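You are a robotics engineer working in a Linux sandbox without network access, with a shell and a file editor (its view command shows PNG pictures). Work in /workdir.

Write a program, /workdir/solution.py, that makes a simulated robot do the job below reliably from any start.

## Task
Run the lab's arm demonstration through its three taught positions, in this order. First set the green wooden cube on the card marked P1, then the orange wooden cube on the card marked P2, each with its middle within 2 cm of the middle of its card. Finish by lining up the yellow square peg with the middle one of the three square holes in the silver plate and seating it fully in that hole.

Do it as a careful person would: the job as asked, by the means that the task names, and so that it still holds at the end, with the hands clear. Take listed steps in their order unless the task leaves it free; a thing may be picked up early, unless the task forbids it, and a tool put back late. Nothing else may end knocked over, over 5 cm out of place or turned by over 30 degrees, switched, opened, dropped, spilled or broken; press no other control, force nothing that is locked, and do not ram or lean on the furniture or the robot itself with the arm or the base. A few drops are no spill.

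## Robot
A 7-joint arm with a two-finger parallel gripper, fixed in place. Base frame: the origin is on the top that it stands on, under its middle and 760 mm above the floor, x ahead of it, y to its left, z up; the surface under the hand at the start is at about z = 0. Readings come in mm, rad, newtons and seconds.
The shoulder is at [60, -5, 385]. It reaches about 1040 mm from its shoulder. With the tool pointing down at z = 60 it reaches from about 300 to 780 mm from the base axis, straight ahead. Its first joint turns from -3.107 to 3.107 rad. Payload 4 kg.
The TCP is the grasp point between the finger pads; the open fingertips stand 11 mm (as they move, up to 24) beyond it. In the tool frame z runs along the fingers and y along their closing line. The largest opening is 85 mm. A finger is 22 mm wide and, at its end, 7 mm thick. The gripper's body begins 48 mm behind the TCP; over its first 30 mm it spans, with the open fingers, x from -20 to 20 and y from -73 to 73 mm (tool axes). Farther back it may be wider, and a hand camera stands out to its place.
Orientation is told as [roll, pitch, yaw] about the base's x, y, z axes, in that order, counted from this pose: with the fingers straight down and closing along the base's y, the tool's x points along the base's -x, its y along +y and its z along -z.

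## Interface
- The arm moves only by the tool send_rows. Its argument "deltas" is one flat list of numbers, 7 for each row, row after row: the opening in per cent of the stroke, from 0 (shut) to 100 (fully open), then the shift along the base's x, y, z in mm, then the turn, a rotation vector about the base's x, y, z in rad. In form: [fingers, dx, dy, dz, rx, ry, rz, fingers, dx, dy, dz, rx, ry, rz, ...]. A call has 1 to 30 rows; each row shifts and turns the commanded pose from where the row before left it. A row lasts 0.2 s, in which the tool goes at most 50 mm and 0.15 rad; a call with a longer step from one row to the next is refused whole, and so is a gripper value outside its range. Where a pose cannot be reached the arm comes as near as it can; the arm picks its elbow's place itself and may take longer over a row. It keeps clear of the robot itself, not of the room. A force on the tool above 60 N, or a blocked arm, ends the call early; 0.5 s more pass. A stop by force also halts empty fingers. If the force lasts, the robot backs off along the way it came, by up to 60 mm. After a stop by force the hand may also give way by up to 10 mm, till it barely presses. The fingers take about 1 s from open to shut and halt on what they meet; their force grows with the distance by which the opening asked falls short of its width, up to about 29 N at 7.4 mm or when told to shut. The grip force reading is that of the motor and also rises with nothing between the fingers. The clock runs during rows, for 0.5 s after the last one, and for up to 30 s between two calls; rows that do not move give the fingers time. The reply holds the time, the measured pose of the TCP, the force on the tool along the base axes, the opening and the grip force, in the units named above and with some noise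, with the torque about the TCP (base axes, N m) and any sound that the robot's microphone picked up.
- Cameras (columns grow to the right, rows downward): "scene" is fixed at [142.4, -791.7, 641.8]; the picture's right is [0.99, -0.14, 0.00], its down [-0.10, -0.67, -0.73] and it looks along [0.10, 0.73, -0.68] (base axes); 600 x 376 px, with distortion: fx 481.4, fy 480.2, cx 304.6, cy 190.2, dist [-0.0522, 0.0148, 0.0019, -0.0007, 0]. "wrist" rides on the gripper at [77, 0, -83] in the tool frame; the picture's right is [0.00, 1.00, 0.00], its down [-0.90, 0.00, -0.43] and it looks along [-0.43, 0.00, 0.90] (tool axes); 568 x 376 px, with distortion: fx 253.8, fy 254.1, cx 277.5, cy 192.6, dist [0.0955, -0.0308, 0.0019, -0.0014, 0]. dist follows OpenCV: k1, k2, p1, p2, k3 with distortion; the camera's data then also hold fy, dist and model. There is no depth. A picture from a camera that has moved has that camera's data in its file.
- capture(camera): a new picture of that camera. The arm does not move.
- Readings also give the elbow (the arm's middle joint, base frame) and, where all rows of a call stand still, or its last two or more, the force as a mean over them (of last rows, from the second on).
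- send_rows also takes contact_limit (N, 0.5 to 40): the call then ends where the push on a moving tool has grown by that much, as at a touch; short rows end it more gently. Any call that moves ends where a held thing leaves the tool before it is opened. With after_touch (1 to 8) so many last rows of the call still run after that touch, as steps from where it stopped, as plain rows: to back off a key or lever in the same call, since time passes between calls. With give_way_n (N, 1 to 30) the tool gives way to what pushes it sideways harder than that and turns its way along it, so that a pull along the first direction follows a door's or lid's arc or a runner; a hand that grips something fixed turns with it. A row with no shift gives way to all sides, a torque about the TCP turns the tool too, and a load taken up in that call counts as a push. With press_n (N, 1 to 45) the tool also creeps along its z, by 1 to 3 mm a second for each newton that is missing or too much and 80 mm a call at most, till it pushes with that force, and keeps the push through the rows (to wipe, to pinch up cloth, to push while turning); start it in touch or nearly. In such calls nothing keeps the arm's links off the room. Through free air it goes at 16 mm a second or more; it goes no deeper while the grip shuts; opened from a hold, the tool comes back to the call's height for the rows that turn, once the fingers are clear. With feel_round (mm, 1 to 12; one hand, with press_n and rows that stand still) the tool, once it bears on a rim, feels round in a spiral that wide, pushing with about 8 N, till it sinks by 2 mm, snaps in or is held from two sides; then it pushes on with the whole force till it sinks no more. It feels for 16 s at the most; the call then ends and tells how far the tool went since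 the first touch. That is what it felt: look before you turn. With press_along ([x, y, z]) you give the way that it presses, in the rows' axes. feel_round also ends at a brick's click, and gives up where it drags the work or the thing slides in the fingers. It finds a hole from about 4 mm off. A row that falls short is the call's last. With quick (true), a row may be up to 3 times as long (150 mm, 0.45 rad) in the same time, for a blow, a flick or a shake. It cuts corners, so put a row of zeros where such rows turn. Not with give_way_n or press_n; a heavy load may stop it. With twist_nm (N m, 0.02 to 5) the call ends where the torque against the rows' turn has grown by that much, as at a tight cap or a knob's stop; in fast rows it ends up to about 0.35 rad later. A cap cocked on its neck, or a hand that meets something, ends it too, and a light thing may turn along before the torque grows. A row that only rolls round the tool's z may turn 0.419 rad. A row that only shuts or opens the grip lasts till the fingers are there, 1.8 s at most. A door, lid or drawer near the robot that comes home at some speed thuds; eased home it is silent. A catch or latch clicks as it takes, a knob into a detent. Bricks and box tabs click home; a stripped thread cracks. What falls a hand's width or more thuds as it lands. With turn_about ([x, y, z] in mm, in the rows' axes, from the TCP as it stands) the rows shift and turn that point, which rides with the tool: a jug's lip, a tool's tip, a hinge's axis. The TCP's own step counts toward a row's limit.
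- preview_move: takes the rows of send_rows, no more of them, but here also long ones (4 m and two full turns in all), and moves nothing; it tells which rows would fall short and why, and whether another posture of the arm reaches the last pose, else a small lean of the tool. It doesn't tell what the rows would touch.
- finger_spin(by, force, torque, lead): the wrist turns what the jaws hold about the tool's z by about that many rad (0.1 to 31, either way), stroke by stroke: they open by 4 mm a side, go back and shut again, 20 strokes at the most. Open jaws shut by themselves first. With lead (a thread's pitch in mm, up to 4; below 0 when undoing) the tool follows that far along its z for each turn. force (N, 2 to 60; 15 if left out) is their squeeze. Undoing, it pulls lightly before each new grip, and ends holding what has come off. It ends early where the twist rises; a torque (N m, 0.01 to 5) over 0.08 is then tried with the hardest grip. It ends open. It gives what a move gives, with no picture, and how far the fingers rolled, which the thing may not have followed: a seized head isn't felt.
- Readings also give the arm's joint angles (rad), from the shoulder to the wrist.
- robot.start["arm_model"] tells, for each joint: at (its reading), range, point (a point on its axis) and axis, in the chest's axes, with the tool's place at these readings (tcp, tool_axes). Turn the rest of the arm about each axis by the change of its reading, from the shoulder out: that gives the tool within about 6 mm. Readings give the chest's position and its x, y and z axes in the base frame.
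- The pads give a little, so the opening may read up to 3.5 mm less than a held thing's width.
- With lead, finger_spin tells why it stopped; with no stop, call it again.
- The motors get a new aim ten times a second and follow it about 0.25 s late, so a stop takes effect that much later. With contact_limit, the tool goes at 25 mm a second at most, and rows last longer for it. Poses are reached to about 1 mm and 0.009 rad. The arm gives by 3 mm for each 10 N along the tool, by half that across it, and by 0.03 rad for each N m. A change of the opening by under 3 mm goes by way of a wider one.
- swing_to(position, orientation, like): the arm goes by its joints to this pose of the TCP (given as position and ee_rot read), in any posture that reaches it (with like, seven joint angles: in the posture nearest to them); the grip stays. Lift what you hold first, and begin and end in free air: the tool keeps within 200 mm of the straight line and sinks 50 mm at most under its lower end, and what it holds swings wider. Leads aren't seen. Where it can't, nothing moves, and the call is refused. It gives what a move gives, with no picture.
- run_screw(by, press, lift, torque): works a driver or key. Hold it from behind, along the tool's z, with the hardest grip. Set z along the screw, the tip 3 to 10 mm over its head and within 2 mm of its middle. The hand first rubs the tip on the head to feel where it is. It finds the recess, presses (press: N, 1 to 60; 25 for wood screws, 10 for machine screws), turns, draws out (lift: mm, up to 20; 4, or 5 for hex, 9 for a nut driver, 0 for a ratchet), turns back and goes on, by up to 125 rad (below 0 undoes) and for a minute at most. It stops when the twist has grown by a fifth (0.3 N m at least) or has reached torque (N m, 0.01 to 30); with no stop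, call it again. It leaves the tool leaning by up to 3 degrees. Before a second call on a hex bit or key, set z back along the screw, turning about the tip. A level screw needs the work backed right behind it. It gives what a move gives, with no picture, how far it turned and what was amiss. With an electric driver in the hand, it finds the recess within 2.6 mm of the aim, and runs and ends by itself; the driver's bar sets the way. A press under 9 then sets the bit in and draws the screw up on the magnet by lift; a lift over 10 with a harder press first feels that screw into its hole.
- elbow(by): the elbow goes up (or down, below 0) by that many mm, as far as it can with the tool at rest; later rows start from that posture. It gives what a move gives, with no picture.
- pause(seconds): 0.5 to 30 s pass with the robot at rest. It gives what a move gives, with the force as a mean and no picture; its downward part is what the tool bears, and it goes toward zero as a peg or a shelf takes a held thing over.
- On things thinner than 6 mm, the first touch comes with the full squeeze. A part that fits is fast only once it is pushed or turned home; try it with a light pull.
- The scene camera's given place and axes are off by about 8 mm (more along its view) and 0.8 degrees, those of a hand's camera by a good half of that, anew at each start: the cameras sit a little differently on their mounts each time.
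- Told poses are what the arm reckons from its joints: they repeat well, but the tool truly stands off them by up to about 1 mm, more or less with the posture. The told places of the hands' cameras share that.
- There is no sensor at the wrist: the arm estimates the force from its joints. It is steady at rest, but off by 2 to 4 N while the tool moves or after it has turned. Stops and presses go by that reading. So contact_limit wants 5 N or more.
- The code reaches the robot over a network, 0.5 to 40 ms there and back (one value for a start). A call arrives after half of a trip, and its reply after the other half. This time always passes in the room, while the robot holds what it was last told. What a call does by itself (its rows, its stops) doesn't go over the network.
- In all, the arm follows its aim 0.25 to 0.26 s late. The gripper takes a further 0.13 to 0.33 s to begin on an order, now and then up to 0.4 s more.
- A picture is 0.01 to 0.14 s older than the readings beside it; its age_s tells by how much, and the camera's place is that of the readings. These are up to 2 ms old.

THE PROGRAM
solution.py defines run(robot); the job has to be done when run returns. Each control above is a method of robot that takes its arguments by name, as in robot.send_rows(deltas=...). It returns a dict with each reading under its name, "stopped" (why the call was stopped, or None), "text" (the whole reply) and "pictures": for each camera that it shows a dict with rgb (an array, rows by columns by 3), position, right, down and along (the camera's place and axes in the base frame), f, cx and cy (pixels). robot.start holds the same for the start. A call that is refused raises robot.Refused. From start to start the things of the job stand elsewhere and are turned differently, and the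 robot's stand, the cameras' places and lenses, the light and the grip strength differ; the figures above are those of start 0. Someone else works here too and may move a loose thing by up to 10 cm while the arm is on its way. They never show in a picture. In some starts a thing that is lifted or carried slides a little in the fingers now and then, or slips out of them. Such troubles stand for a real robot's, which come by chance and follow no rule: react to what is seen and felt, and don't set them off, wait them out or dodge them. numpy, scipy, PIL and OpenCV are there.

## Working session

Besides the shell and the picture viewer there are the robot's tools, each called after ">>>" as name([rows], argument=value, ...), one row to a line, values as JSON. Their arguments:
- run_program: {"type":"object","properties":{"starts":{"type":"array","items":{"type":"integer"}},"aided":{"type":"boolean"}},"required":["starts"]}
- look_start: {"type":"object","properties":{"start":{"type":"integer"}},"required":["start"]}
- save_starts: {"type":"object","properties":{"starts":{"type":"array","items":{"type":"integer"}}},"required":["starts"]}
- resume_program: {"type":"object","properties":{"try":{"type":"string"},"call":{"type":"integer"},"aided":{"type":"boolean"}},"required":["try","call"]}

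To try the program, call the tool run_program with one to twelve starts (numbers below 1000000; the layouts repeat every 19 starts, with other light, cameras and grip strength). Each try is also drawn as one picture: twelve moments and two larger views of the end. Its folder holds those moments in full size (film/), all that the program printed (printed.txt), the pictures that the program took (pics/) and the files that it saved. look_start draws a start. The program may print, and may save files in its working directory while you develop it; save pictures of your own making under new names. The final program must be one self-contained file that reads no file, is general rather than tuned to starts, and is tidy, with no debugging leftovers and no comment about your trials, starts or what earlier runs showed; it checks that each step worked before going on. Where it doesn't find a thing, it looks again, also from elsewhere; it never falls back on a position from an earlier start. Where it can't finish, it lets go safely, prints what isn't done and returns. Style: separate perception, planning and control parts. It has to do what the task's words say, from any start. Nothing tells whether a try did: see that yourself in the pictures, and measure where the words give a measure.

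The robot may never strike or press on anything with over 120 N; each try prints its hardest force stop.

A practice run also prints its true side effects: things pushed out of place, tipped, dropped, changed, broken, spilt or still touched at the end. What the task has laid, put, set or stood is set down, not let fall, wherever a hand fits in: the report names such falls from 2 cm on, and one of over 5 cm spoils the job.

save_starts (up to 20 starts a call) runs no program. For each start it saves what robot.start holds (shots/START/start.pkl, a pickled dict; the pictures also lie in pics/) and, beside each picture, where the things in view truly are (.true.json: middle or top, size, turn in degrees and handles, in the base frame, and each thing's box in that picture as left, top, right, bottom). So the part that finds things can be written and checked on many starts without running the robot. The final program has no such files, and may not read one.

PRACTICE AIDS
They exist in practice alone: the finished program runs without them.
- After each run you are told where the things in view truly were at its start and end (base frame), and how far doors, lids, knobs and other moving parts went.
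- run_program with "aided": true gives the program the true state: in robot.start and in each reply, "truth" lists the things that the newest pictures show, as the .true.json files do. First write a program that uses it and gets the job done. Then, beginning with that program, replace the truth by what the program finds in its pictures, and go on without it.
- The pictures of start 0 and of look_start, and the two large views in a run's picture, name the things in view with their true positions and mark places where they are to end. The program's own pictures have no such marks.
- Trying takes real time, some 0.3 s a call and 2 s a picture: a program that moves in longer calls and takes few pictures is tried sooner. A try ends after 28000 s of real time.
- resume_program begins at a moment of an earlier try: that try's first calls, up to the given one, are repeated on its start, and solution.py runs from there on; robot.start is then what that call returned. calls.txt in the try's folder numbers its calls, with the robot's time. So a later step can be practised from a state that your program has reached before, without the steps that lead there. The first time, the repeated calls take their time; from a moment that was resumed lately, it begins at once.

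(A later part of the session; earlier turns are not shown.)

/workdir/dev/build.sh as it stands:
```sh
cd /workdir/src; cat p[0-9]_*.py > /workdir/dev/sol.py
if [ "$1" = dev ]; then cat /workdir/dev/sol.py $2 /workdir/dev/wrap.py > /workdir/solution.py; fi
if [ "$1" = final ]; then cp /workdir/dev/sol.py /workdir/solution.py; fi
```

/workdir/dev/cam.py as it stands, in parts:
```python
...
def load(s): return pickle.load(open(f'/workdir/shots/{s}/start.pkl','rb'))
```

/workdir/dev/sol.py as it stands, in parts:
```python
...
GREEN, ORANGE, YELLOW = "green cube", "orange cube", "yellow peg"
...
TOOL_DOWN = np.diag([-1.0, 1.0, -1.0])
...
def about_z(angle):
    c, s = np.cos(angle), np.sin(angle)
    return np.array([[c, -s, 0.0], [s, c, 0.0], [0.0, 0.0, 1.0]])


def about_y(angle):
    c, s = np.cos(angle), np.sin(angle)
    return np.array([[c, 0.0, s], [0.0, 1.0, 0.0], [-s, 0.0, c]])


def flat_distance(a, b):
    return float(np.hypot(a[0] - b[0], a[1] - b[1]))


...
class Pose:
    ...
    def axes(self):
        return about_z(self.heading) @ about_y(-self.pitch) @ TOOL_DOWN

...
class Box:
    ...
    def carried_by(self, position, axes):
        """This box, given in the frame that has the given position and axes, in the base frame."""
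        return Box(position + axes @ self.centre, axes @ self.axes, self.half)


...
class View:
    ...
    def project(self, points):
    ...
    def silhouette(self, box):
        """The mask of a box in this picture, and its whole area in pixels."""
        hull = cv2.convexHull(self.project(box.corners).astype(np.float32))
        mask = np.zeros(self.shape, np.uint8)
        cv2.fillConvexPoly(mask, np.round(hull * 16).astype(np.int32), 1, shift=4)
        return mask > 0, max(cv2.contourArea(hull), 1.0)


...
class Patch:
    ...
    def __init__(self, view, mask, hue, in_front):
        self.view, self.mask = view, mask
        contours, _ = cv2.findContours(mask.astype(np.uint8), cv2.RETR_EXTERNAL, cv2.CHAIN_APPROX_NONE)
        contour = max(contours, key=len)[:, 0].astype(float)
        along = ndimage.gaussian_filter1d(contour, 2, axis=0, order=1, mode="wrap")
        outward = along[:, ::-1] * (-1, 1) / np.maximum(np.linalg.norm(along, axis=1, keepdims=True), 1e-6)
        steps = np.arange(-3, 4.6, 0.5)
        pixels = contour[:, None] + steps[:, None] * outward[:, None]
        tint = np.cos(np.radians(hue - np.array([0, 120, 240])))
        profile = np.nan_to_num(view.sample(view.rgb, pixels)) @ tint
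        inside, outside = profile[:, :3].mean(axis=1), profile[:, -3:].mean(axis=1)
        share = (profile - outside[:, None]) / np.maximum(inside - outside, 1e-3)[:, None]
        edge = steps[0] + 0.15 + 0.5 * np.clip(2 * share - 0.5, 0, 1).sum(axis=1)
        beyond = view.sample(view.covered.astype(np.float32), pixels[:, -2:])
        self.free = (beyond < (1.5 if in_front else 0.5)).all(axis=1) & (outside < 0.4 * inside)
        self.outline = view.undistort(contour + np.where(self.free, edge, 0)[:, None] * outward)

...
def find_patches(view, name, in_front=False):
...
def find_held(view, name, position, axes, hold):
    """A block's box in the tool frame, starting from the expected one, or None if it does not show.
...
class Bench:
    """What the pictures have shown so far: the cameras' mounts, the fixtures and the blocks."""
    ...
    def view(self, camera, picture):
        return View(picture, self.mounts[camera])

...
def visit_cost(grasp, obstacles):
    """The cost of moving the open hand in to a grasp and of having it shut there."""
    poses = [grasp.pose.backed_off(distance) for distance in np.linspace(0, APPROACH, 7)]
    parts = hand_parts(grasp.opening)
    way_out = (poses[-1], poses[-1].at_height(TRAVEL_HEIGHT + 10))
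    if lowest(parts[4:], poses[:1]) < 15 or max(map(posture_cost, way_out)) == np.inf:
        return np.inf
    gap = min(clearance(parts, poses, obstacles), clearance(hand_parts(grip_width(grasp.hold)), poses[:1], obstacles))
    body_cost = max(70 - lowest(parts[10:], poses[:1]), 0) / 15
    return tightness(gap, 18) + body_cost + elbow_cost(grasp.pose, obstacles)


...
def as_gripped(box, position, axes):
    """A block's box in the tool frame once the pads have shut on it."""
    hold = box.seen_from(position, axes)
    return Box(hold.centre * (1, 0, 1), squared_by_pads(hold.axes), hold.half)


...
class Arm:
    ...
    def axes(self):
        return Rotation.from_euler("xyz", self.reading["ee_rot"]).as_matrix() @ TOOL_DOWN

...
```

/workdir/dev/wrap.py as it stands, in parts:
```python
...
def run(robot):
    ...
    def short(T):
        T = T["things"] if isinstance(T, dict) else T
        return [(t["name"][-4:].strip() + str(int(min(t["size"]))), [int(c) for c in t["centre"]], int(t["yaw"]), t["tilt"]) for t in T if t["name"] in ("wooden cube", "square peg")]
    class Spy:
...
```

```bash
cd /workdir/dev; cat > t23.py <<'E'
import pickle,sys
from sol import *
np.set_printoptions(suppress=True,precision=1,linewidth=200)
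CASES=[('017_start101',116,20.3),('017_start101',137,26.5),('017_start101',140,57.9),('019_start108',40,52.5),('019_start108',43,52.5),('019_start108',47,52.5),('018_start113',78,20),('019_start104',40,52.5)]
tiles=[]
for d,n,z in CASES:
    start,rec=pickle.load(open(f'../runs/{d}/rec.pkl','rb')); mounts,spots=pickle.load(open(f'../runs/{d}/bench.pkl','rb'))
    B=Bench(); B.mounts=mounts; B.spots=spots
    r=rec[n-1][2]; last=[x[2] for x in rec[:n] if x[0]=='send_rows'][-1]
    v=B.view('wrist',r['pictures']['wrist']); pos=np.array(last['position']); axes=Rotation.from_euler('xyz',last['ee_rot']).as_matrix()@TOOL_DOWN
    T=r['truth']; T=T['things'] if isinstance(T,dict) else T
    t=[t for t in T if t['name']=='square peg' and t['size'][0]==30][0]
    tilt0=0.14 if n in(137,140) else 0
    m=find_held(v,YELLOW,pos,axes,Box(np.array([0,0,z]),about_y(-tilt0),np.array([15,15,37.5])))
    w=m.carried_by(pos,axes); print(d,n,'true',t['centre'],t['tilt'],'fit',w.centre,round(np.degrees(np.arccos(abs(w.axes[2,2]))),1))
    img=cv2.resize(r['pictures']['wrist']['rgb'],None,fx=2,fy=2); P=(v.project(w.corners)*2+.5).astype(int)
    cv2.polylines(img,[cv2.convexHull(P)],True,(255,0,0),1)
    c=P.mean(0).astype(int); tiles.append(img[max(c[1]-150,0):max(c[1]-150,0)+300,c[0]-130:c[0]+130])
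cv2.imwrite('o.png',np.vstack([np.hstack(tiles[:4]),np.hstack(tiles[4:])])[...,::-1])
E
python t23.py
```

```text
017_start101 116 true [347.0, -384.0, 39.0] 7 fit [ 349.  -386.5   41.6] 9.6
017_start101 137 true [332.0, -389.0, 47.0] 3 fit [ 333.3 -389.4   49.6] 6.6
017_start101 140 true [332.0, -391.0, 51.0] 4 fit [ 333.5 -391.3   51. ] 4.0
019_start108 40 true [324.0, -378.0, 44.0] 0 fit [ 324.9 -378.1   47.9] 9.0
019_start108 43 true [324.0, -378.0, 44.0] 9 fit [ 324.4 -378.    47.2] 2.1Traceback (most recent call last):
  File "/workdir/dev/t23.py", line 10, in <module>
    v=B.view('wrist',r['pictures']['wrist']); pos=np.array(last['position']); axes=Rotation.from_euler('xyz',last['ee_rot']).as_matrix()@TOOL_DOWN
                     ~~~~~~~~~~~~~^^^^^^^^^
KeyError: 'wrist'
```

View /workdir/dev/o.png

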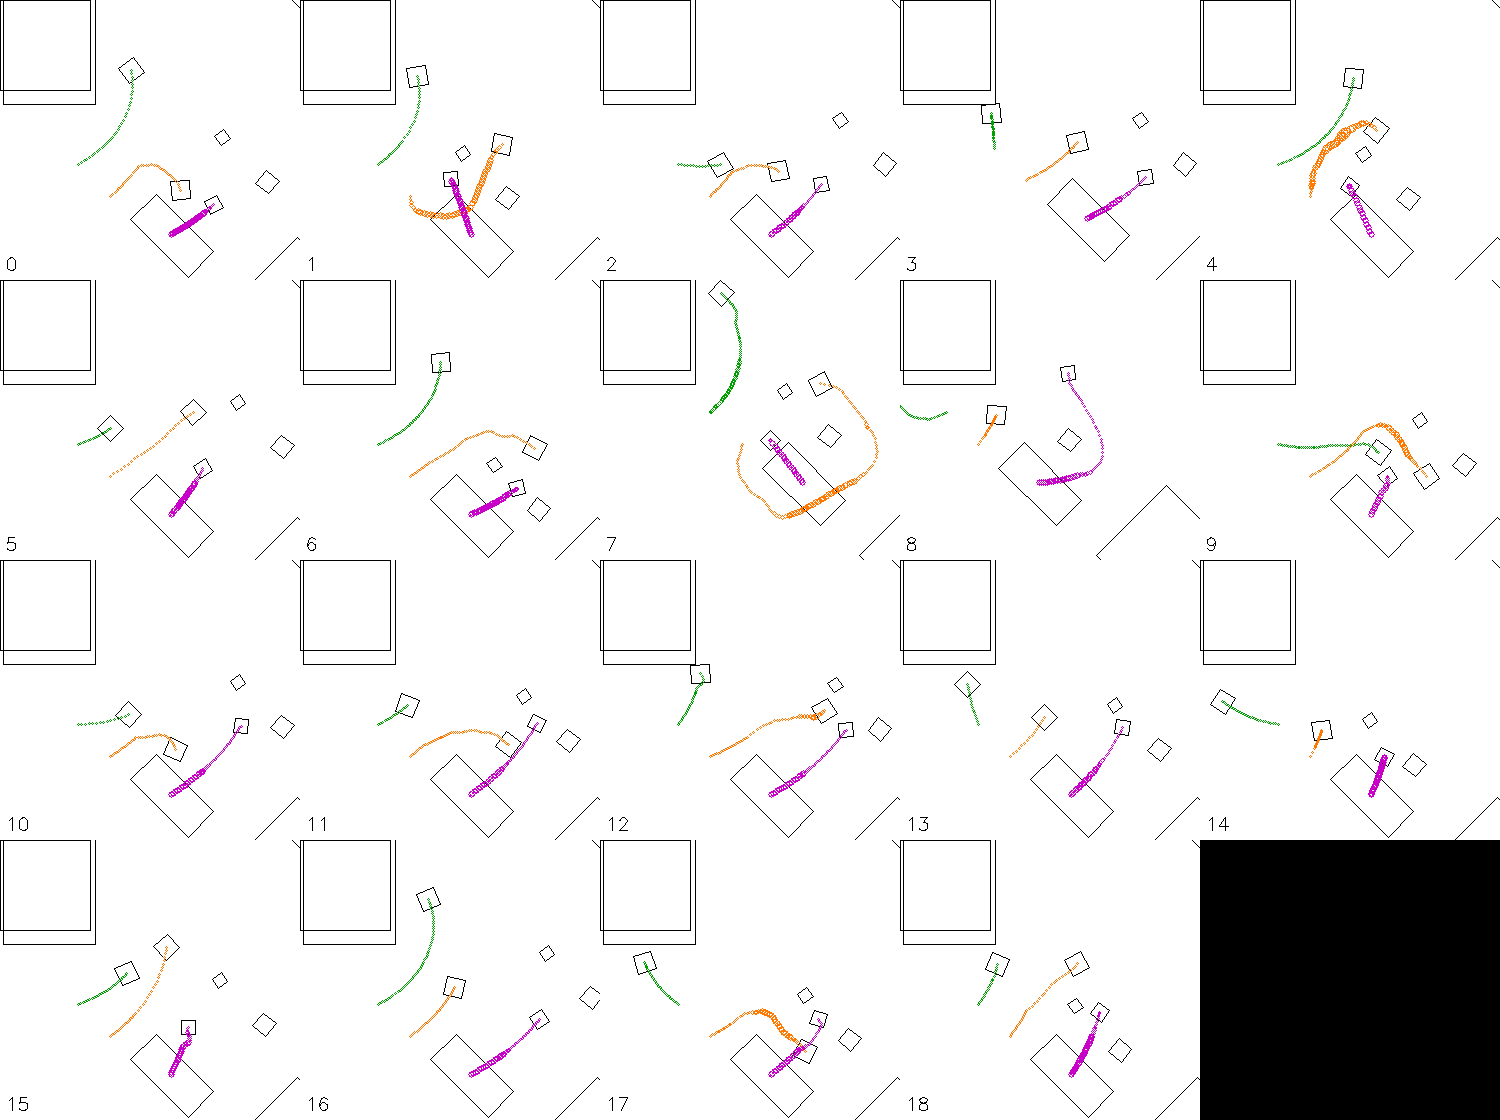

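```bash
cd /workdir/dev; sed -i "s/('019_start108',47,52.5)/('019_start108',46,52.5)/" t23.py; python t23.py | tail -3
```

```text
019_start108 46 true [324.0, -378.0, 39.0] 9 fit [ 324.7 -377.9   43.8] 0.6
018_start113 78 true [324.0, -340.0, 49.0] 1 fit [ 324.1 -342.2   49.2] 0.2
019_start104 40 true [277.0, -391.0, 71.0] 1 fit [ 276.4 -388.9   71.8] 0.3
```

View /workdir/dev/o.png

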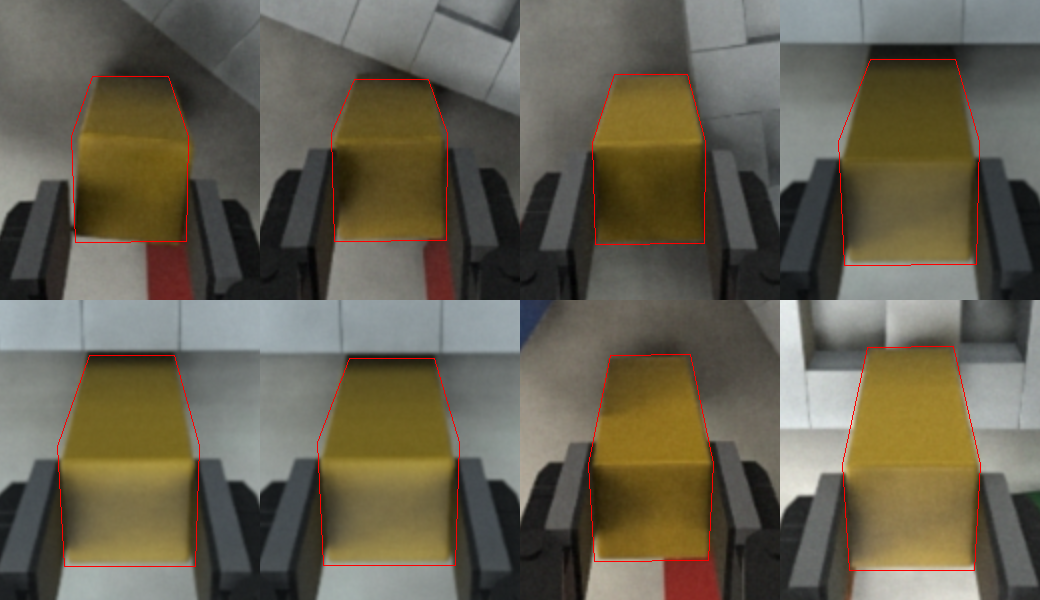

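```bash
cd /workdir/dev; cat > t24.py <<'E'
import pickle,sys
from sol import *
np.set_printoptions(suppress=True,precision=1,linewidth=200)
tiles=[]
for d,n,z in [('019_start108',40,52.5),('019_start108',43,52.5),('017_start101',137,57)]:
    start,rec=pickle.load(open(f'../runs/{d}/rec.pkl','rb')); mounts,spots=pickle.load(open(f'../runs/{d}/bench.pkl','rb'))
    B=Bench(); B.mounts=mounts; B.spots=spots
    r=rec[n-1][2]; last=[x[2] for x in rec[:n] if x[0]=='send_rows'][-1]
    v=B.view('wrist',r['pictures']['wrist']); pos=np.array(last['position']); axes=Rotation.from_euler('xyz',last['ee_rot']).as_matrix()@TOOL_DOWN
    h=Box(np.array([-0.7,0,z]),np.eye(3),np.array([15,15,37.5])); w=h.carried_by(pos,axes)
    p=max(find_patches(v,YELLOW,True),key=lambda p:p.mask.sum())
    K=4; img=cv2.resize(r['pictures']['wrist']['rgb'],None,fx=K,fy=K); P=((v.project(w.corners)+.5)*K).astype(int)
    if d.startswith('019'): cv2.polylines(img,[cv2.convexHull(P)],True,(255,0,0),1)
    O=(v.project(v.position+np.c_[p.outline,np.ones(len(p.outline))]@v.axes*100)+.5)*K
    for o,f in zip(O.astype(int),p.free): cv2.circle(img,tuple(o),1,(0,255,0) if f else (0,0,255),-1)
    c=O.mean(0).astype(int); tiles.append(img[c[1]-260:c[1]+240,c[0]-170:c[0]+170])
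cv2.imwrite('o.png',np.hstack(tiles)[...,::-1])
E
python t24.py
```

```text
(no output)
```

View /workdir/dev/o.png

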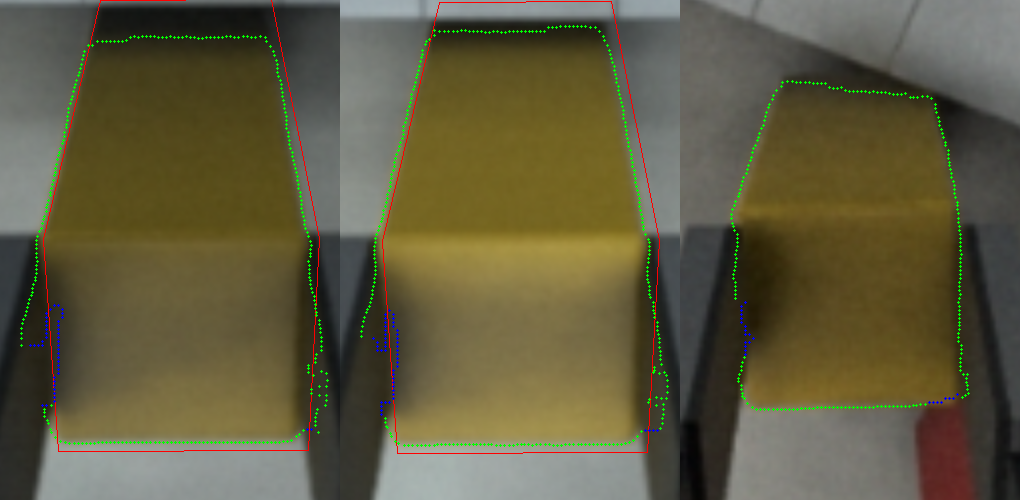

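```bash
cd /workdir/dev; cat > t25.py <<'E'
import pickle,sys,glob,importlib,types
import numpy as np
src=open('sol.py').read()
k=float(sys.argv[1])
a='& (outside < 0.4 * inside)'
if k: 
    assert a in src; src=src.replace(a,a+f' & (inside > {k} * np.median(inside))')
M=types.ModuleType('m'); sys.modules['m']=M; exec(src,M.__dict__); globals().update({n:v for n,v in M.__dict__.items() if not n.startswith('__')})
res=[]
for d in sorted(glob.glob('../runs/01[6-9]_start*')):
    start,rec=pickle.load(open(f'{d}/rec.pkl','rb')); mounts,spots=pickle.load(open(f'{d}/bench.pkl','rb'))
    B=Bench(); B.mounts=mounts; B.spots=spots; last=None
    for n,(c,kw,r) in enumerate(rec):
        if c=='send_rows': last=r; shut=kw['deltas'][0]==0
        if c!='capture' or kw['camera']!='wrist' or not last or not shut or not 25<last['grip_width']<45: continue
        v=B.view('wrist',r['pictures']['wrist']); pos=np.array(last['position']); axes=Rotation.from_euler('xyz',last['ee_rot']).as_matrix()@TOOL_DOWN
        T=r['truth']; T=T['things'] if isinstance(T,dict) else T
        T=[t for t in T if t['name'] in('square peg','wooden cube') and abs(min(t['size'])-last['grip_width'])<2]
        if not T: continue
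        t=min(T,key=lambda t:np.linalg.norm(t['centre']-pos))
        if t['tilt']>1: continue
        true=Box(np.array(t['centre']),about_z(np.radians(t['yaw'])),np.array(t['size'])/2)
        prior=as_gripped(true,pos,axes)
        names=[YELLOW] if true.half[2]>30 else [GREEN,ORANGE]
        m=next((m for m in (find_held(v,nm,pos,axes,prior) for nm in names) if m),None)
        if m is None: res.append((d[8:],n+1,true.half[2]>30,np.nan,np.nan,np.nan)); continue
        w=m.carried_by(pos,axes)
        res.append((d[8:],n+1,true.half[2]>30,np.degrees(np.arccos(np.abs(w.axes[2]).max())),w.centre[2]-true.centre[2],flat_distance(w.centre,true.centre)))
for peg in (False,True):
    A=np.array([r[3:] for r in res if r[2]==peg],float); print(k,'peg' if peg else 'cube',len(A),'none',np.isnan(A[:,0]).sum(),'mean',np.nanmean(np.abs(A),0).round(2),'p95',np.nanpercentile(np.abs(A),95,0).round(1),'max',np.nanmax(np.abs(A),0).round(1),'tilt>2:',(A[:,0]>2).sum())
print([(r[0],r[1],round(float(r[3]))) for r in res if r[3]>3.2])
E
(python t25.py 0 > a.txt 2>&1; python t25.py 0.45 >> a.txt 2>&1) & python t25.py 0.6 > b.txt 2>&1; python t25.py 0.75 >> b.txt 2>&1; wait; cat a.txt b.txt
```

```text
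/workdir/dev/t25.py:28: RuntimeWarning: invalid value encountered in arccos
  res.append((d[8:],n+1,true.half[2]>30,np.degrees(np.arccos(np.abs(w.axes[2]).max())),w.centre[2]-true.centre[2],flat_distance(w.centre,true.centre)))
0.0 cube 262 none 12 mean [0.91 1.71 6.65] p95 [ 3.3  3.6 73.6] max [ 32.5  36.3 130.5] tilt>2: 22
0.0 peg 163 none 12 mean [0.22 0.32 1.08] p95 [0.3 0.7 2.2] max [9.  3.9 2.8] tilt>2: 1
[('016_start46', 70, 30), ('016_start64', 95, 4), ('016_start65', 70, 8), ('017_start103', 70, 4), ('017_start107', 63, 3), ('017_start109', 68, 33), ('017_start109', 74, 10), ('017_start109', 77, 6), ('017_start110', 60, 31), ('017_start111', 104, 5), ('018_start105', 74, 9), ('018_start112', 66, 20), ('018_start112', 69, 10), ('019_start108', 40, 9)]
/workdir/dev/t25.py:28: RuntimeWarning: invalid value encountered in arccos
  res.append((d[8:],n+1,true.half[2]>30,np.degrees(np.arccos(np.abs(w.axes[2]).max())),w.centre[2]-true.centre[2],flat_distance(w.centre,true.centre)))
0.45 cube 262 none 12 mean [0.9  1.71 6.65] p95 [ 3.3  3.6 73.6] max [ 32.5  36.3 130.5] tilt>2: 21
0.45 peg 163 none 12 mean [0.22 0.32 1.09] p95 [0.3 0.7 2.2] max [9.  3.9 3. ] tilt>2: 1
[('016_start46', 70, 30), ('016_start64', 95, 4), ('016_start65', 70, 8), ('017_start103', 70, 4), ('017_start107', 63, 3), ('017_start109', 68, 33), ('017_start109', 74, 10), ('017_start109', 77, 6), ('017_start110', 60, 31), ('017_start111', 104, 5), ('018_start105', 74, 9), ('018_start112', 66, 20), ('018_start112', 69, 10), ('019_start108', 40, 9)]
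/workdir/dev/t25.py:28: RuntimeWarning: invalid value encountered in arccos
  res.append((d[8:],n+1,true.half[2]>30,np.degrees(np.arccos(np.abs(w.axes[2]).max())),w.centre[2]-true.centre[2],flat_distance(w.centre,true.centre)))
0.6 cube 262 none 12 mean [0.87 1.71 6.41] p95 [ 2.7  3.4 66.2] max [ 32.5  36.  130.5] tilt>2: 19
0.6 peg 163 none 12 mean [0.22 0.48 1.11] p95 [0.3 1.6 2.2] max [8.9 3.8 3.3] tilt>2: 1
[('016_start46', 70, 30), ('016_start64', 95, 4), ('016_start65', 70, 8), ('017_start103', 70, 4), ('017_start109', 68, 33), ('017_start109', 74, 4), ('017_start109', 77, 6), ('017_start110', 60, 31), ('018_start105', 74, 8), ('018_start112', 66, 26), ('018_start112', 69, 11), ('019_start108', 40, 9)]
/workdir/dev/t25.py:28: RuntimeWarning: invalid value encountered in arccos
  res.append((d[8:],n+1,true.half[2]>30,np.degrees(np.arccos(np.abs(w.axes[2]).max())),w.centre[2]-true.centre[2],flat_distance(w.centre,true.centre)))
0.75 cube 262 none 12 mean [0.82 1.31 4.82] p95 [2.8 1.7 2.8] max [ 40.   34.  119.2] tilt>2: 20
0.75 peg 163 none 12 mean [0.19 0.81 1.18] p95 [0.3 2.2 2.2] max [4.4 2.8 3.5] tilt>2: 1
[('016_start64', 95, 7), ('016_start65', 70, 4), ('017_start107', 63, 30), ('017_start109', 74, 3), ('017_start109', 77, 16), ('017_start110', 60, 30), ('017_start111', 80, 5), ('018_start112', 66, 40), ('018_start112', 69, 10), ('019_start108', 40, 4)]
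```

```bash
cd /workdir/dev; python - <<'E'
s=open('t25.py').read()
s=s.replace("        m=next((m for m in","""        sil=v.silhouette(true)[0]; names=[max(names,key=lambda nm:sum((p.mask&sil).sum() for p in find_patches(v,nm,True)))]
        m=next((m for m in""").replace("np.arccos(np.abs(w.axes[2]).max())","np.arccos(min(1,np.abs(w.axes[2]).max()))")
s+="print('none:',[(r[0],r[1]) for r in res if np.isnan(r[4])])\n"
open('t25.py','w').write(s)
E
python t25.py 0; sh build.sh dev; cmp <(cat ../src/p[0-9]_*.py) sol.py && echo built; grep -c "np.median(inside)" sol.py
```

```text
0.0 cube 262 none 0 mean [0.22 0.76 1.16] p95 [0.4 1.4 2.3] max [4.  1.9 3.4] tilt>2: 9
0.0 peg 163 none 0 mean [0.21 0.32 1.08] p95 [0.3 0.7 2.2] max [9.  3.9 2.8] tilt>2: 1
[('016_start64', 95, 4), ('019_start108', 40, 9)]
none: []
built
0
```

```bash
cd /workdir; python - <<'E'
s=open('/workdir/src/p4_control.py').read().rstrip('\n')+'\n\n'; open('/workdir/src/p4_control.py','w').write(s)
s=open('/workdir/src/p5_task.py').read(); open('/workdir/src/p5_task.py','w').write('\n'+s.lstrip('\n'))
E
sh dev/build.sh final; cp solution.py dev/final_a.py; python -c "import ast;ast.parse(open('solution.py').read())"; awk 'length>120' solution.py; grep -nE "print\(|open\(|truth|pickle|TODO|debug" solution.py; awk 'NF==0{b++; if(b>2)print "3 blanks at",NR; next}{b=0}' solution.py; wc -l solution.py
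```

```text
1698:                print("Done: both cubes are on their cards and the peg is seated.")
1701:                print(f"Trouble: {trouble}")
1706:            print(f"Not done: the {name} is not in its place.")
1710 solution.py
```

>>> run_program(starts=[200,201,202,203,204,205,206,207,208,209])

```text
start 200: the program ran to its end; ended at 135 s after 101 calls; force stops 0; side effects: none; picture: runs/020_start200/film.png
truly, at the start (base frame, mm): wooden cube middle [186.0, -244.0, 20.0], turned -133.0 degrees; first taught point top [74.0, -265.0, 0.0], turned -45.0 degrees; wooden cube middle [290.0, -322.0, 20.0], turned -113.0 degrees; second taught point top [145.0, -336.0, 0.0], turned -45.0 degrees; square peg middle [436.0, -269.0, 38.0], turned 83.0 degrees; medium square hole top [280.0, -421.0, 6.0], turned -45.0 degrees; square peg middle [528.0, -271.0, 38.0], turned -40.0 degrees; square peg middle [429.0, -172.0, 38.0], turned -54.0 degrees; console power switch middle [519.0, -548.0, 61.0], turned to 0.0 degrees (shut 0.0, open 90.0); servo button middle [465.0, -595.0, 54.0], slid to -0.0 (shut 0.0, open 4.0); upright button middle [501.0, -631.0, 54.0], slid to -0.0 (shut 0.0, open 4.0); joint selector middle [568.0, -603.0, 61.0], turned to -67.5 degrees (shut -68.0, open 68.0); hex key middle [613.0, -306.0, 3.0], turned 35.0 degrees; run button middle [538.0, -668.0, 54.0], slid to -0.0 (shut 0.0, open 4.0)
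truly, at the end (base frame, mm): wooden cube middle [75.0, -265.0, 20.0], turned -135.0 degrees; first taught point top [74.0, -265.0, 0.0], turned -45.0 degrees; wooden cube middle [147.0, -336.0, 20.0], turned -45.0 degrees; second taught point top [145.0, -336.0, 0.0], turned -45.0 degrees; square peg middle [280.0, -422.0, 44.0], turned 135.0 degrees; medium square hole top [280.0, -421.0, 6.0], turned -45.0 degrees; square peg middle [429.0, -172.0, 38.0], turned -54.0 degrees; servo button middle [465.0, -595.0, 54.0], slid to -0.0 (shut 0.0, open 4.0); console power switch middle [519.0, -548.0, 61.0], turned to 0.0 degrees (shut 0.0, open 90.0)
truly, parts that move: console power switch turns from 0 (shut) to 90 (open) degrees: 0 at the start, 0 to 0 on the way, 0 at the end; servo button slides from 0 (shut) to 4 (open) mm: -0 at the start, -0 to -0 on the way, -0 at the end; upright button slides from 0 (shut) to 4 (open) mm: -0 at the start, -0 to -0 on the way, -0 at the end; joint selector turns from -68 (shut) to 68 (open) degrees: -67.5 at the start, -67.5 to -67.5 on the way, -67.5 at the end; run button slides from 0 (shut) to 4 (open) mm: -0 at the start, -0 to -0 on the way, -0 at the end; jog minus button slides from 0 (shut) to 4 (open) mm: -0 at the start, -0 to -0 on the way, -0 at the end; teaching arm upper jaw slides from 0 (shut) to 11 (open) mm: 0 at the start, 0 to 0 on the way, 0 at the end; teaching arm lower jaw slides from 0 (shut) to 11 (open) mm: -0 at the start, -0 to -0 on the way, -0 at the end
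Done: both cubes are on their cards and the peg is seated.

start 201: the program ran to its end; ended at 146 s after 107 calls; force stops 0; side effects: none; picture: runs/020_start201/film.png
truly, at the start (base frame, mm): wooden cube middle [138.0, -224.0, 20.0], turned 69.0 degrees; first taught point top [74.0, -265.0, 0.0], turned -45.0 degrees; wooden cube middle [363.0, -310.0, 20.0], turned -36.0 degrees; second taught point top [145.0, -336.0, 0.0], turned -45.0 degrees; square peg middle [427.0, -263.0, 38.0], turned -26.0 degrees; medium square hole top [280.0, -421.0, 6.0], turned -45.0 degrees; square peg middle [398.0, -203.0, 38.0], turned -54.0 degrees; servo button middle [465.0, -595.0, 54.0], slid to -0.0 (shut 0.0, open 4.0); square peg middle [497.0, -302.0, 38.0], turned -40.0 degrees
truly, at the end (base frame, mm): wooden cube middle [74.0, -266.0, 20.0], turned 45.0 degrees; first taught point top [74.0, -265.0, 0.0], turned -45.0 degrees; wooden cube middle [145.0, -337.0, 20.0], turned 45.0 degrees; second taught point top [145.0, -336.0, 0.0], turned -45.0 degrees; square peg middle [280.0, -421.0, 44.0], turned 45.0 degrees; medium square hole top [280.0, -421.0, 6.0], turned -45.0 degrees; square peg middle [398.0, -203.0, 38.0], turned -54.0 degrees; square peg middle [497.0, -302.0, 38.0], turned -40.0 degrees; servo button middle [465.0, -595.0, 54.0], slid to -0.0 (shut 0.0, open 4.0); console power switch middle [519.0, -548.0, 61.0], turned to 0.0 degrees (shut 0.0, open 90.0)
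truly, parts that move: servo button slides from 0 (shut) to 4 (open) mm: -0 at the start, -0 to -0 on the way, -0 at the end; console power switch turns from 0 (shut) to 90 (open) degrees: 0 at the start, 0 to 0 on the way, 0 at the end; upright button slides from 0 (shut) to 4 (open) mm: -0 at the start, -0 to -0 on the way, -0 at the end; joint selector turns from -68 (shut) to 68 (open) degrees: -67.5 at the start, -67.5 to -67.5 on the way, -67.5 at the end; run button slides from 0 (shut) to 4 (open) mm: -0 at the start, -0 to -0 on the way, -0 at the end
Done: both cubes are on their cards and the peg is seated.

start 202: the program ran to its end; ended at 180 s after 119 calls; force stops 0; side effects: none; picture: runs/020_start202/film.png
truly, at the start (base frame, mm): wooden cube middle [123.0, -153.0, 20.0], turned 3.0 degrees; first taught point top [74.0, -265.0, 0.0], turned -45.0 degrees; wooden cube middle [399.0, -235.0, 20.0], turned -149.0 degrees; second taught point top [145.0, -336.0, 0.0], turned -45.0 degrees; square peg middle [447.0, -278.0, 38.0], turned 3.0 degrees; medium square hole top [280.0, -421.0, 6.0], turned -45.0 degrees
truly, at the end (base frame, mm): wooden cube middle [75.0, -265.0, 20.0], turned 15.0 degrees; first taught point top [74.0, -265.0, 0.0], turned -45.0 degrees; wooden cube middle [145.0, -336.0, 20.0], turned -135.0 degrees; second taught point top [145.0, -336.0, 0.0], turned -45.0 degrees; square peg middle [280.0, -421.0, 44.0], turned 45.0 degrees; medium square hole top [280.0, -421.0, 6.0], turned -45.0 degrees; square peg middle [423.0, -178.0, 38.0], turned -54.0 degrees; square peg middle [522.0, -277.0, 38.0], turned -40.0 degrees; servo button middle [465.0, -595.0, 54.0], slid to -0.0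 (shut 0.0, open 4.0); console power switch middle [519.0, -548.0, 61.0], turned to 0.0 degrees (shut 0.0, open 90.0)
truly, parts that move: servo button slides from 0 (shut) to 4 (open) mm: -0 at the start, -0 to -0 on the way, -0 at the end; console power switch turns from 0 (shut) to 90 (open) degrees: 0 at the start, 0 to 0 on the way, 0 at the end; upright button slides from 0 (shut) to 4 (open) mm: -0 at the start, -0 to -0 on the way, -0 at the end; joint selector turns from -68 (shut) to 68 (open) degrees: -67.5 at the start, -67.5 to -67.5 on the way, -67.5 at the end; run button slides from 0 (shut) to 4 (open) mm: -0 at the start, -0 to -0 on the way, -0 at the end; jog minus button slides from 0 (shut) to 4 (open) mm: -0 at the start, -0 to -0 on the way, -0 at the end; park button slides from 0 (shut) to 4 (open) mm: -0 at the start, -0 to -0 on the way, -0 at the end
Trouble: the green cube is no longer where it was
Done: both cubes are on their cards and the peg is seated.

start 203: the program ran to its end; ended at 136 s after 98 calls; force stops 0; side effects: none; picture: runs/020_start203/film.png
truly, at the start (base frame, mm): wooden cube middle [50.0, -176.0, 20.0], turned -135.0 degrees; first taught point top [74.0, -265.0, 0.0], turned -45.0 degrees; wooden cube middle [221.0, -250.0, 20.0], turned -136.0 degrees; second taught point top [145.0, -336.0, 0.0], turned -45.0 degrees; square peg middle [395.0, -272.0, 38.0], turned -97.0 degrees; medium square hole top [280.0, -421.0, 6.0], turned -45.0 degrees; square peg middle [378.0, -223.0, 38.0], turned -54.0 degrees; square peg middle [477.0, -322.0, 38.0], turned -40.0 degrees; servo button middle [465.0, -595.0, 54.0], slid to -0.0 (shut 0.0, open 4.0); console power switch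 middle [519.0, -548.0, 61.0], turned to 0.0 degrees (shut 0.0, open 90.0); upright button middle [501.0, -631.0, 54.0], slid to -0.0 (shut 0.0, open 4.0); hex key middle [562.0, -358.0, 3.0], turned 35.0 degrees
truly, at the end (base frame, mm): wooden cube middle [74.0, -263.0, 20.0], turned -135.0 degrees; first taught point top [74.0, -265.0, 0.0], turned -45.0 degrees; wooden cube middle [146.0, -336.0, 20.0], turned -135.0 degrees; second taught point top [145.0, -336.0, 0.0], turned -45.0 degrees; square peg middle [280.0, -422.0, 44.0], turned -135.0 degrees; medium square hole top [280.0, -421.0, 6.0], turned -45.0 degrees; square peg middle [378.0, -223.0, 38.0], turned -54.0 degrees; square peg middle [477.0, -322.0, 38.0], turned -40.0 degrees; servo button middle [465.0, -595.0, 54.0], slid to -0.0 (shut 0.0, open 4.0); console power switch middle [519.0, -548.0, 61.0], turned to 0.0 degrees (shut 0.0, open 90.0)
truly, parts that move: servo button slides from 0 (shut) to 4 (open) mm: -0 at the start, -0 to -0 on the way, -0 at the end; console power switch turns from 0 (shut) to 90 (open) degrees: 0 at the start, 0 to 0 on the way, 0 at the end; upright button slides from 0 (shut) to 4 (open) mm: -0 at the start, -0 to -0 on the way, -0 at the end; joint selector turns from -68 (shut) to 68 (open) degrees: -67.5 at the start, -67.5 to -67.5 on the way, -67.5 at the end
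Done: both cubes are on their cards and the peg is seated.

start 204: the program ran to its end; ended at 202 s after 146 calls; force stops 0; side effects: none; picture: runs/020_start204/film.png
truly, at the start (base frame, mm): wooden cube middle [-49.0, -215.0, 20.0], turned 58.0 degrees; first taught point top [74.0, -265.0, 0.0], turned -45.0 degrees; wooden cube middle [171.0, -279.0, 20.0], turned 8.0 degrees; second taught point top [145.0, -336.0, 0.0], turned -45.0 degrees; square peg middle [311.0, -337.0, 38.0], turned -30.0 degrees; medium square hole top [280.0, -421.0, 6.0], turned -45.0 degrees; square peg middle [278.0, -257.0, 38.0], turned -54.0 degrees; square peg middle [377.0, -356.0, 38.0], turned -40.0 degrees; servo button middle [465.0, -595.0, 54.0], slid to -0.0 (shut 0.0, open 4.0); hex key middle [462.0, -391.0, 3.0], turned 35.0 degrees; console power switch middle [519.0, -548.0, 61.0], turned to 0.0 degrees (shut 0.0, open 90.0)
truly, at the end (base frame, mm): wooden cube middle [74.0, -266.0, 20.0], turned 45.0 degrees; first taught point top [74.0, -265.0, 0.0], turned -45.0 degrees; wooden cube middle [145.0, -335.0, 20.0], turned -30.0 degrees; second taught point top [145.0, -336.0, 0.0], turned -45.0 degrees; square peg middle [280.0, -421.0, 44.0], turned 45.0 degrees; medium square hole top [280.0, -421.0, 6.0], turned -45.0 degrees; square peg middle [278.0, -257.0, 38.0], turned -54.0 degrees; square peg middle [378.0, -356.0, 38.0], turned -39.0 degrees; servo button middle [465.0, -595.0, 54.0], slid to -0.0 (shut 0.0, open 4.0)
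truly, parts that move: servo button slides from 0 (shut) to 4 (open) mm: -0 at the start, -0 to -0 on the way, -0 at the end; console power switch turns from 0 (shut) to 90 (open) degrees: 0 at the start, 0 to 0 on the way, 0 at the end; upright button slides from 0 (shut) to 4 (open) mm: -0 at the start, -0 to -0 on the way, -0 at the end; joint selector turns from -68 (shut) to 68 (open) degrees: -67.5 at the start, -67.5 to -67.5 on the way, -67.5 at the end
Trouble: the green cube is no longer where it was
Trouble: the block has left the fingers
Done: both cubes are on their cards and the peg is seated.

start 205: the program ran to its end; ended at 132 s after 100 calls; force stops 0; side effects: none; picture: runs/020_start205/film.png
truly, at the start (base frame, mm): wooden cube middle [182.0, -197.0, 20.0], turned -66.0 degrees; first taught point top [74.0, -265.0, 0.0], turned -45.0 degrees; wooden cube middle [271.0, -138.0, 20.0], turned 132.0 degrees; second taught point top [145.0, -336.0, 0.0], turned -45.0 degrees; square peg middle [318.0, -316.0, 38.0], turned 90.0 degrees; medium square hole top [280.0, -421.0, 6.0], turned -45.0 degrees; square peg middle [488.0, -311.0, 38.0], turned -40.0 degrees; square peg middle [389.0, -212.0, 38.0], turned -54.0 degrees; hex key middle [573.0, -346.0, 3.0], turned 35.0 degrees; console power switch middle [519.0, -548.0, 61.0], turned to 0.0 degrees (shut 0.0, open 90.0); cross screwdriver middle [672.0, -268.0, 15.0], turned -25.0 degrees; servo button middle [465.0, -595.0, 54.0], slid to -0.0 (shut 0.0, open 4.0); joint selector middle [568.0, -603.0, 61.0], turned to -67.5 degrees (shut -68.0, open 68.0); upright button middle [501.0, -631.0, 54.0], slid to -0.0 (shut 0.0, open 4.0); teaching arm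 upper jaw middle [782.0, -145.0, 101.0], slid to 0.0 (shut 0.0, open 11.0); teaching arm wrist middle [842.0, -205.0, 149.0], turned to -0.0 degrees (shut -5.0, open 80.0)
truly, at the end (base frame, mm): wooden cube middle [75.0, -265.0, 20.0], turned -45.0 degrees; first taught point top [74.0, -265.0, 0.0], turned -45.0 degrees; wooden cube middle [146.0, -335.0, 20.0], turned 135.0 degrees; second taught point top [145.0, -336.0, 0.0], turned -45.0 degrees; square peg middle [280.0, -421.0, 44.0], turned 45.0 degrees; medium square hole top [280.0, -421.0, 6.0], turned -45.0 degrees; square peg middle [389.0, -212.0, 38.0], turned -54.0 degrees; square peg middle [488.0, -311.0, 38.0], turned -40.0 degrees; servo button middle [465.0, -595.0, 54.0], slid to -0.0 (shut 0.0, open 4.0); console power switch middle [519.0, -548.0, 61.0], turned to 0.0 degrees (shut 0.0, open 90.0)
truly, parts that move: console power switch turns from 0 (shut) to 90 (open) degrees: 0 at the start, 0 to 0 on the way, 0 at the end; servo button slides from 0 (shut) to 4 (open) mm: -0 at the start, -0 to -0 on the way, -0 at the end; joint selector turns from -68 (shut) to 68 (open) degrees: -67.5 at the start, -67.5 to -67.5 on the way, -67.5 at the end; upright button slides from 0 (shut) to 4 (open) mm: -0 at the start, -0 to -0 on the way, -0 at the end; teaching arm upper jaw slides from 0 (shut) to 11 (open) mm: 0 at the start, 0 to 0 on the way, 0 at the end; teaching arm wrist turns from -5 (shut) to 80 (open) degrees: -0 at the start, -0 to -0 on the way, -0 at the end
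Done: both cubes are on their cards and the peg is seated.

start 206: the program ran to its end; ended at 146 s after 109 calls; force stops 0; side effects: none; picture: runs/020_start206/film.png
truly, at the start (base frame, mm): wooden cube middle [186.0, -33.0, 20.0], turned 23.0 degrees; first taught point top [74.0, -265.0, 0.0], turned -45.0 degrees; wooden cube middle [244.0, -228.0, 20.0], turned 78.0 degrees; second taught point top [145.0, -336.0, 0.0], turned -45.0 degrees; square peg middle [432.0, -299.0, 38.0], turned -147.0 degrees; medium square hole top [280.0, -421.0, 6.0], turned -45.0 degrees; square peg middle [548.0, -251.0, 38.0], turned -40.0 degrees; square peg middle [449.0, -152.0, 38.0], turned -54.0 degrees; hex key middle [633.0, -286.0, 3.0], turned 35.0 degrees; console power switch middle [519.0, -548.0, 61.0], turned to 0.0 degrees (shut 0.0, open 90.0); cross screwdriver middle [732.0, -208.0, 15.0], turned -25.0 degrees; teaching arm upper jaw middle [782.0, -145.0, 101.0], slid to 0.0 (shut 0.0, open 11.0); teaching arm wrist middle [842.0, -205.0, 149.0], turned to -0.0 degrees (shut -5.0, open 80.0); joint selector middle [568.0, -603.0, 61.0], turned to -67.5 degrees (shut -68.0, open 68.0); servo button middle [465.0, -595.0, 54.0], slid to -0.0 (shut 0.0, open 4.0); teaching arm lower jaw middle [803.0, -166.0, 69.0], slid to -0.0 (shut 0.0, open 11.0)
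truly, at the end (base frame, mm): wooden cube middle [80.0, -260.0, 20.0], turned -44.0 degrees; first taught point top [74.0, -265.0, 0.0], turned -45.0 degrees; wooden cube middle [145.0, -337.0, 20.0], turned 44.0 degrees; second taught point top [145.0, -336.0, 0.0], turned -45.0 degrees; square peg middle [280.0, -421.0, 44.0], turned 135.0 degrees; medium square hole top [280.0, -421.0, 6.0], turned -45.0 degrees; square peg middle [449.0, -152.0, 38.0], turned -54.0 degrees; servo button middle [465.0, -595.0, 54.0], slid to -0.0 (shut 0.0, open 4.0); square peg middle [548.0, -251.0, 38.0], turned -40.0 degrees; console power switch middle [519.0, -548.0, 61.0], turned to 0.0 degrees (shut 0.0, open 90.0)
truly, parts that move: console power switch turns from 0 (shut) to 90 (open) degrees: 0 at the start, 0 to 0 on the way, 0 at the end; teaching arm upper jaw slides from 0 (shut) to 11 (open) mm: 0 at the start, 0 to 0 on the way, 0 at the end; teaching arm wrist turns from -5 (shut) to 80 (open) degrees: -0 at the start, -0 to -0 on the way, -0 at the end; joint selector turns from -68 (shut) to 68 (open) degrees: -67.5 at the start, -67.5 to -67.5 on the way, -67.5 at the end; servo button slides from 0 (shut) to 4 (open) mm: -0 at the start, -0 to -0 on the way, -0 at the end; teaching arm lower jaw slides from 0 (shut) to 11 (open) mm: -0 at the start, -0 to -0 on the way, -0 at the end; upright button slides from 0 (shut) to 4 (open) mm: -0 at the start, -0 to -0 on the way, -0 at the end; run button slides from 0 (shut) to 4 (open) mm: -0 at the start, -0 to -0 on the way, -0 at the end
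Done: both cubes are on their cards and the peg is seated.

start 207: the program ran to its end; ended at 158 s after 107 calls; force stops 0; side effects: none; picture: runs/020_start207/film.png
truly, at the start (base frame, mm): wooden cube middle [-1.0, -173.0, 20.0], turned -73.0 degrees; first taught point top [74.0, -265.0, 0.0], turned -45.0 degrees; wooden cube middle [356.0, -370.0, 20.0], turned -118.0 degrees; second taught point top [145.0, -336.0, 0.0], turned -45.0 degrees; square peg middle [386.0, -298.0, 38.0], turned 72.0 degrees; medium square hole top [280.0, -421.0, 6.0], turned -45.0 degrees; square peg middle [456.0, -343.0, 38.0], turned -40.0 degrees; square peg middle [356.0, -245.0, 38.0], turned -54.0 degrees; console power switch middle [519.0, -548.0, 61.0], turned to 0.0 degrees (shut 0.0, open 90.0); hex key middle [540.0, -379.0, 3.0], turned 35.0 degrees; cross screwdriver middle [639.0, -301.0, 15.0], turned -25.0 degrees; servo button middle [465.0, -595.0, 54.0], slid to -0.0 (shut 0.0, open 4.0); joint selector middle [568.0, -603.0, 61.0], turned to -67.5 degrees (shut -68.0, open 68.0); upright button middle [501.0, -631.0, 54.0], slid to -0.0 (shut 0.0, open 4.0); run button middle [538.0, -668.0, 54.0], slid to -0.0 (shut 0.0, open 4.0); jog minus button middle [610.0, -660.0, 54.0], slid to -0.0 (shut 0.0, open 4.0)
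truly, at the end (base frame, mm): wooden cube middle [75.0, -266.0, 20.0], turned -45.0 degrees; first taught point top [74.0, -265.0, 0.0], turned -45.0 degrees; wooden cube middle [145.0, -336.0, 20.0], turned -45.0 degrees; second taught point top [145.0, -336.0, 0.0], turned -45.0 degrees; square peg middle [280.0, -421.0, 44.0], turned 135.0 degrees; medium square hole top [280.0, -421.0, 6.0], turned -45.0 degrees; square peg middle [356.0, -245.0, 38.0], turned -54.0 degrees; servo button middle [465.0, -595.0, 54.0], slid to -0.0 (shut 0.0, open 4.0); console power switch middle [519.0, -548.0, 61.0], turned to 0.0 degrees (shut 0.0, open 90.0); hex key middle [540.0, -379.0, 3.0], turned 35.0 degrees
truly, parts that move: console power switch turns from 0 (shut) to 90 (open) degrees: 0 at the start, 0 to 0 on the way, 0 at the end; servo button slides from 0 (shut) to 4 (open) mm: -0 at the start, -0 to -0 on the way, -0 at the end; joint selector turns from -68 (shut) to 68 (open) degrees: -67.5 at the start, -67.5 to -67.5 on the way, -67.5 at the end; upright button slides from 0 (shut) to 4 (open) mm: -0 at the start, -0 to -0 on the way, -0 at the end; run button slides from 0 (shut) to 4 (open) mm: -0 at the start, -0 to -0 on the way, -0 at the end; jog minus button slides from 0 (shut) to 4 (open) mm: -0 at the start, -0 to -0 on the way, -0 at the end; park button slides from 0 (shut) to 4 (open) mm: -0 at the start, -0 to -0 on the way, -0 at the end; teaching arm upper jaw slides from 0 (shut) to 11 (open) mm: 0 at the start, 0 to 0 on the way, 0 at the end
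Done: both cubes are on their cards and the peg is seated.

start 208: the program ran to its end; ended at 181 s after 139 calls; force stops 0; side effects: none; picture: runs/020_start208/film.png
truly, at the start (base frame, mm): wooden cube middle [117.0, -177.0, 20.0], turned -21.0 degrees; first taught point top [74.0, -265.0, 0.0], turned -45.0 degrees; wooden cube middle [294.0, -175.0, 20.0], turned 29.0 degrees; second taught point top [145.0, -336.0, 0.0], turned -45.0 degrees; square peg middle [344.0, -284.0, 38.0], turned 52.0 degrees; medium square hole top [280.0, -421.0, 6.0], turned -45.0 degrees; square peg middle [389.0, -368.0, 38.0], turned -40.0 degrees; square peg middle [290.0, -269.0, 38.0], turned -54.0 degrees; servo button middle [465.0, -595.0, 54.0], slid to -0.0 (shut 0.0, open 4.0); console power switch middle [519.0, -549.0, 61.0], turned to 0.0 degrees (shut 0.0, open 90.0); upright button middle [501.0, -632.0, 54.0], slid to -0.0 (shut 0.0, open 4.0); hex key middle [474.0, -403.0, 3.0], turned 35.0 degrees; joint selector middle [568.0, -603.0, 61.0], turned to -67.5 degrees (shut -68.0, open 68.0); marker pen middle [354.0, -778.0, 9.0], turned -45.0 degrees; run button middle [537.0, -668.0, 54.0], slid to -0.0 (shut 0.0, open 4.0); marker pen middle [297.0, -834.0, 9.0], turned -45.0 degrees
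truly, at the end (base frame, mm): wooden cube middle [68.0, -260.0, 20.0], turned -44.0 degrees; first taught point top [74.0, -265.0, 0.0], turned -45.0 degrees; wooden cube middle [146.0, -337.0, 20.0], turned 45.0 degrees; second taught point top [145.0, -336.0, 0.0], turned -45.0 degrees; square peg middle [280.0, -422.0, 44.0], turned -45.0 degrees; medium square hole top [280.0, -421.0, 6.0], turned -45.0 degrees; square peg middle [290.0, -269.0, 38.0], turned -54.0 degrees; square peg middle [389.0, -368.0, 38.0], turned -40.0 degrees; hex key middle [474.0, -403.0, 3.0], turned 35.0 degrees; servo button middle [465.0, -595.0, 54.0], slid to -0.0 (shut 0.0, open 4.0); console power switch middle [519.0, -549.0, 61.0], turned to 0.0 degrees (shut 0.0, open 90.0); cross screwdriver middle [573.0, -325.0, 15.0], turned -25.0 degrees
truly, parts that move: servo button slides from 0 (shut) to 4 (open) mm: -0 at the start, -0 to -0 on the way, -0 at the end; console power switch turns from 0 (shut) to 90 (open) degrees: 0 at the start, 0 to 0 on the way, 0 at the end; upright button slides from 0 (shut) to 4 (open) mm: -0 at the start, -0 to -0 on the way, -0 at the end; joint selector turns from -68 (shut) to 68 (open) degrees: -67.5 at the start, -67.5 to -67.5 on the way, -67.5 at the end; run button slides from 0 (shut) to 4 (open) mm: -0 at the start, -0 to -0 on the way, -0 at the end
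Trouble: the green cube is not yet in its place
Trouble: the orange cube is no longer where it was
Done: both cubes are on their cards and the peg is seated.

start 209: the program ran to its end; ended at 148 s after 105 calls; force stops 0; side effects: none; picture: runs/020_start209/film.png
truly, at the start (base frame, mm): wooden cube middle [192.0, -57.0, 20.0], turned -145.0 degrees; first taught point top [74.0, -265.0, 0.0], turned -45.0 degrees; wooden cube middle [302.0, -323.0, 20.0], turned -85.0 degrees; second taught point top [145.0, -336.0, 0.0], turned -45.0 degrees; square peg middle [375.0, -355.0, 38.0], turned 116.0 degrees; medium square hole top [280.0, -421.0, 6.0], turned -45.0 degrees; square peg middle [395.0, -206.0, 38.0], turned -54.0 degrees; servo button middle [465.0, -595.0, 54.0], slid to -0.0 (shut 0.0, open 4.0)
truly, at the end (base frame, mm): wooden cube middle [76.0, -265.0, 20.0], turned -135.0 degrees; first taught point top [74.0, -265.0, 0.0], turned -45.0 degrees; wooden cube middle [146.0, -336.0, 20.0], turned -135.0 degrees; second taught point top [145.0, -336.0, 0.0], turned -45.0 degrees; square peg middle [280.0, -422.0, 44.0], turned 45.0 degrees; medium square hole top [280.0, -421.0, 6.0], turned -45.0 degrees; square peg middle [395.0, -206.0, 38.0], turned -54.0 degrees; square peg middle [494.0, -305.0, 38.0], turned -40.0 degrees; servo button middle [465.0, -595.0, 54.0], slid to -0.0 (shut 0.0, open 4.0); console power switch middle [519.0, -548.0, 61.0], turned to 0.0 degrees (shut 0.0, open 90.0)
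truly, parts that move: servo button slides from 0 (shut) to 4 (open) mm: -0 at the start, -0 to -0 on the way, -0 at the end; console power switch turns from 0 (shut) to 90 (open) degrees: 0 at the start, 0 to 0 on the way, 0 at the end; upright button slides from 0 (shut) to 4 (open) mm: -0 at the start, -0 to -0 on the way, -0 at the end; joint selector turns from -68 (shut) to 68 (open) degrees: -67.5 at the start, -67.5 to -67.5 on the way, -67.5 at the end
Done: both cubes are on their cards and the peg is seated.
```

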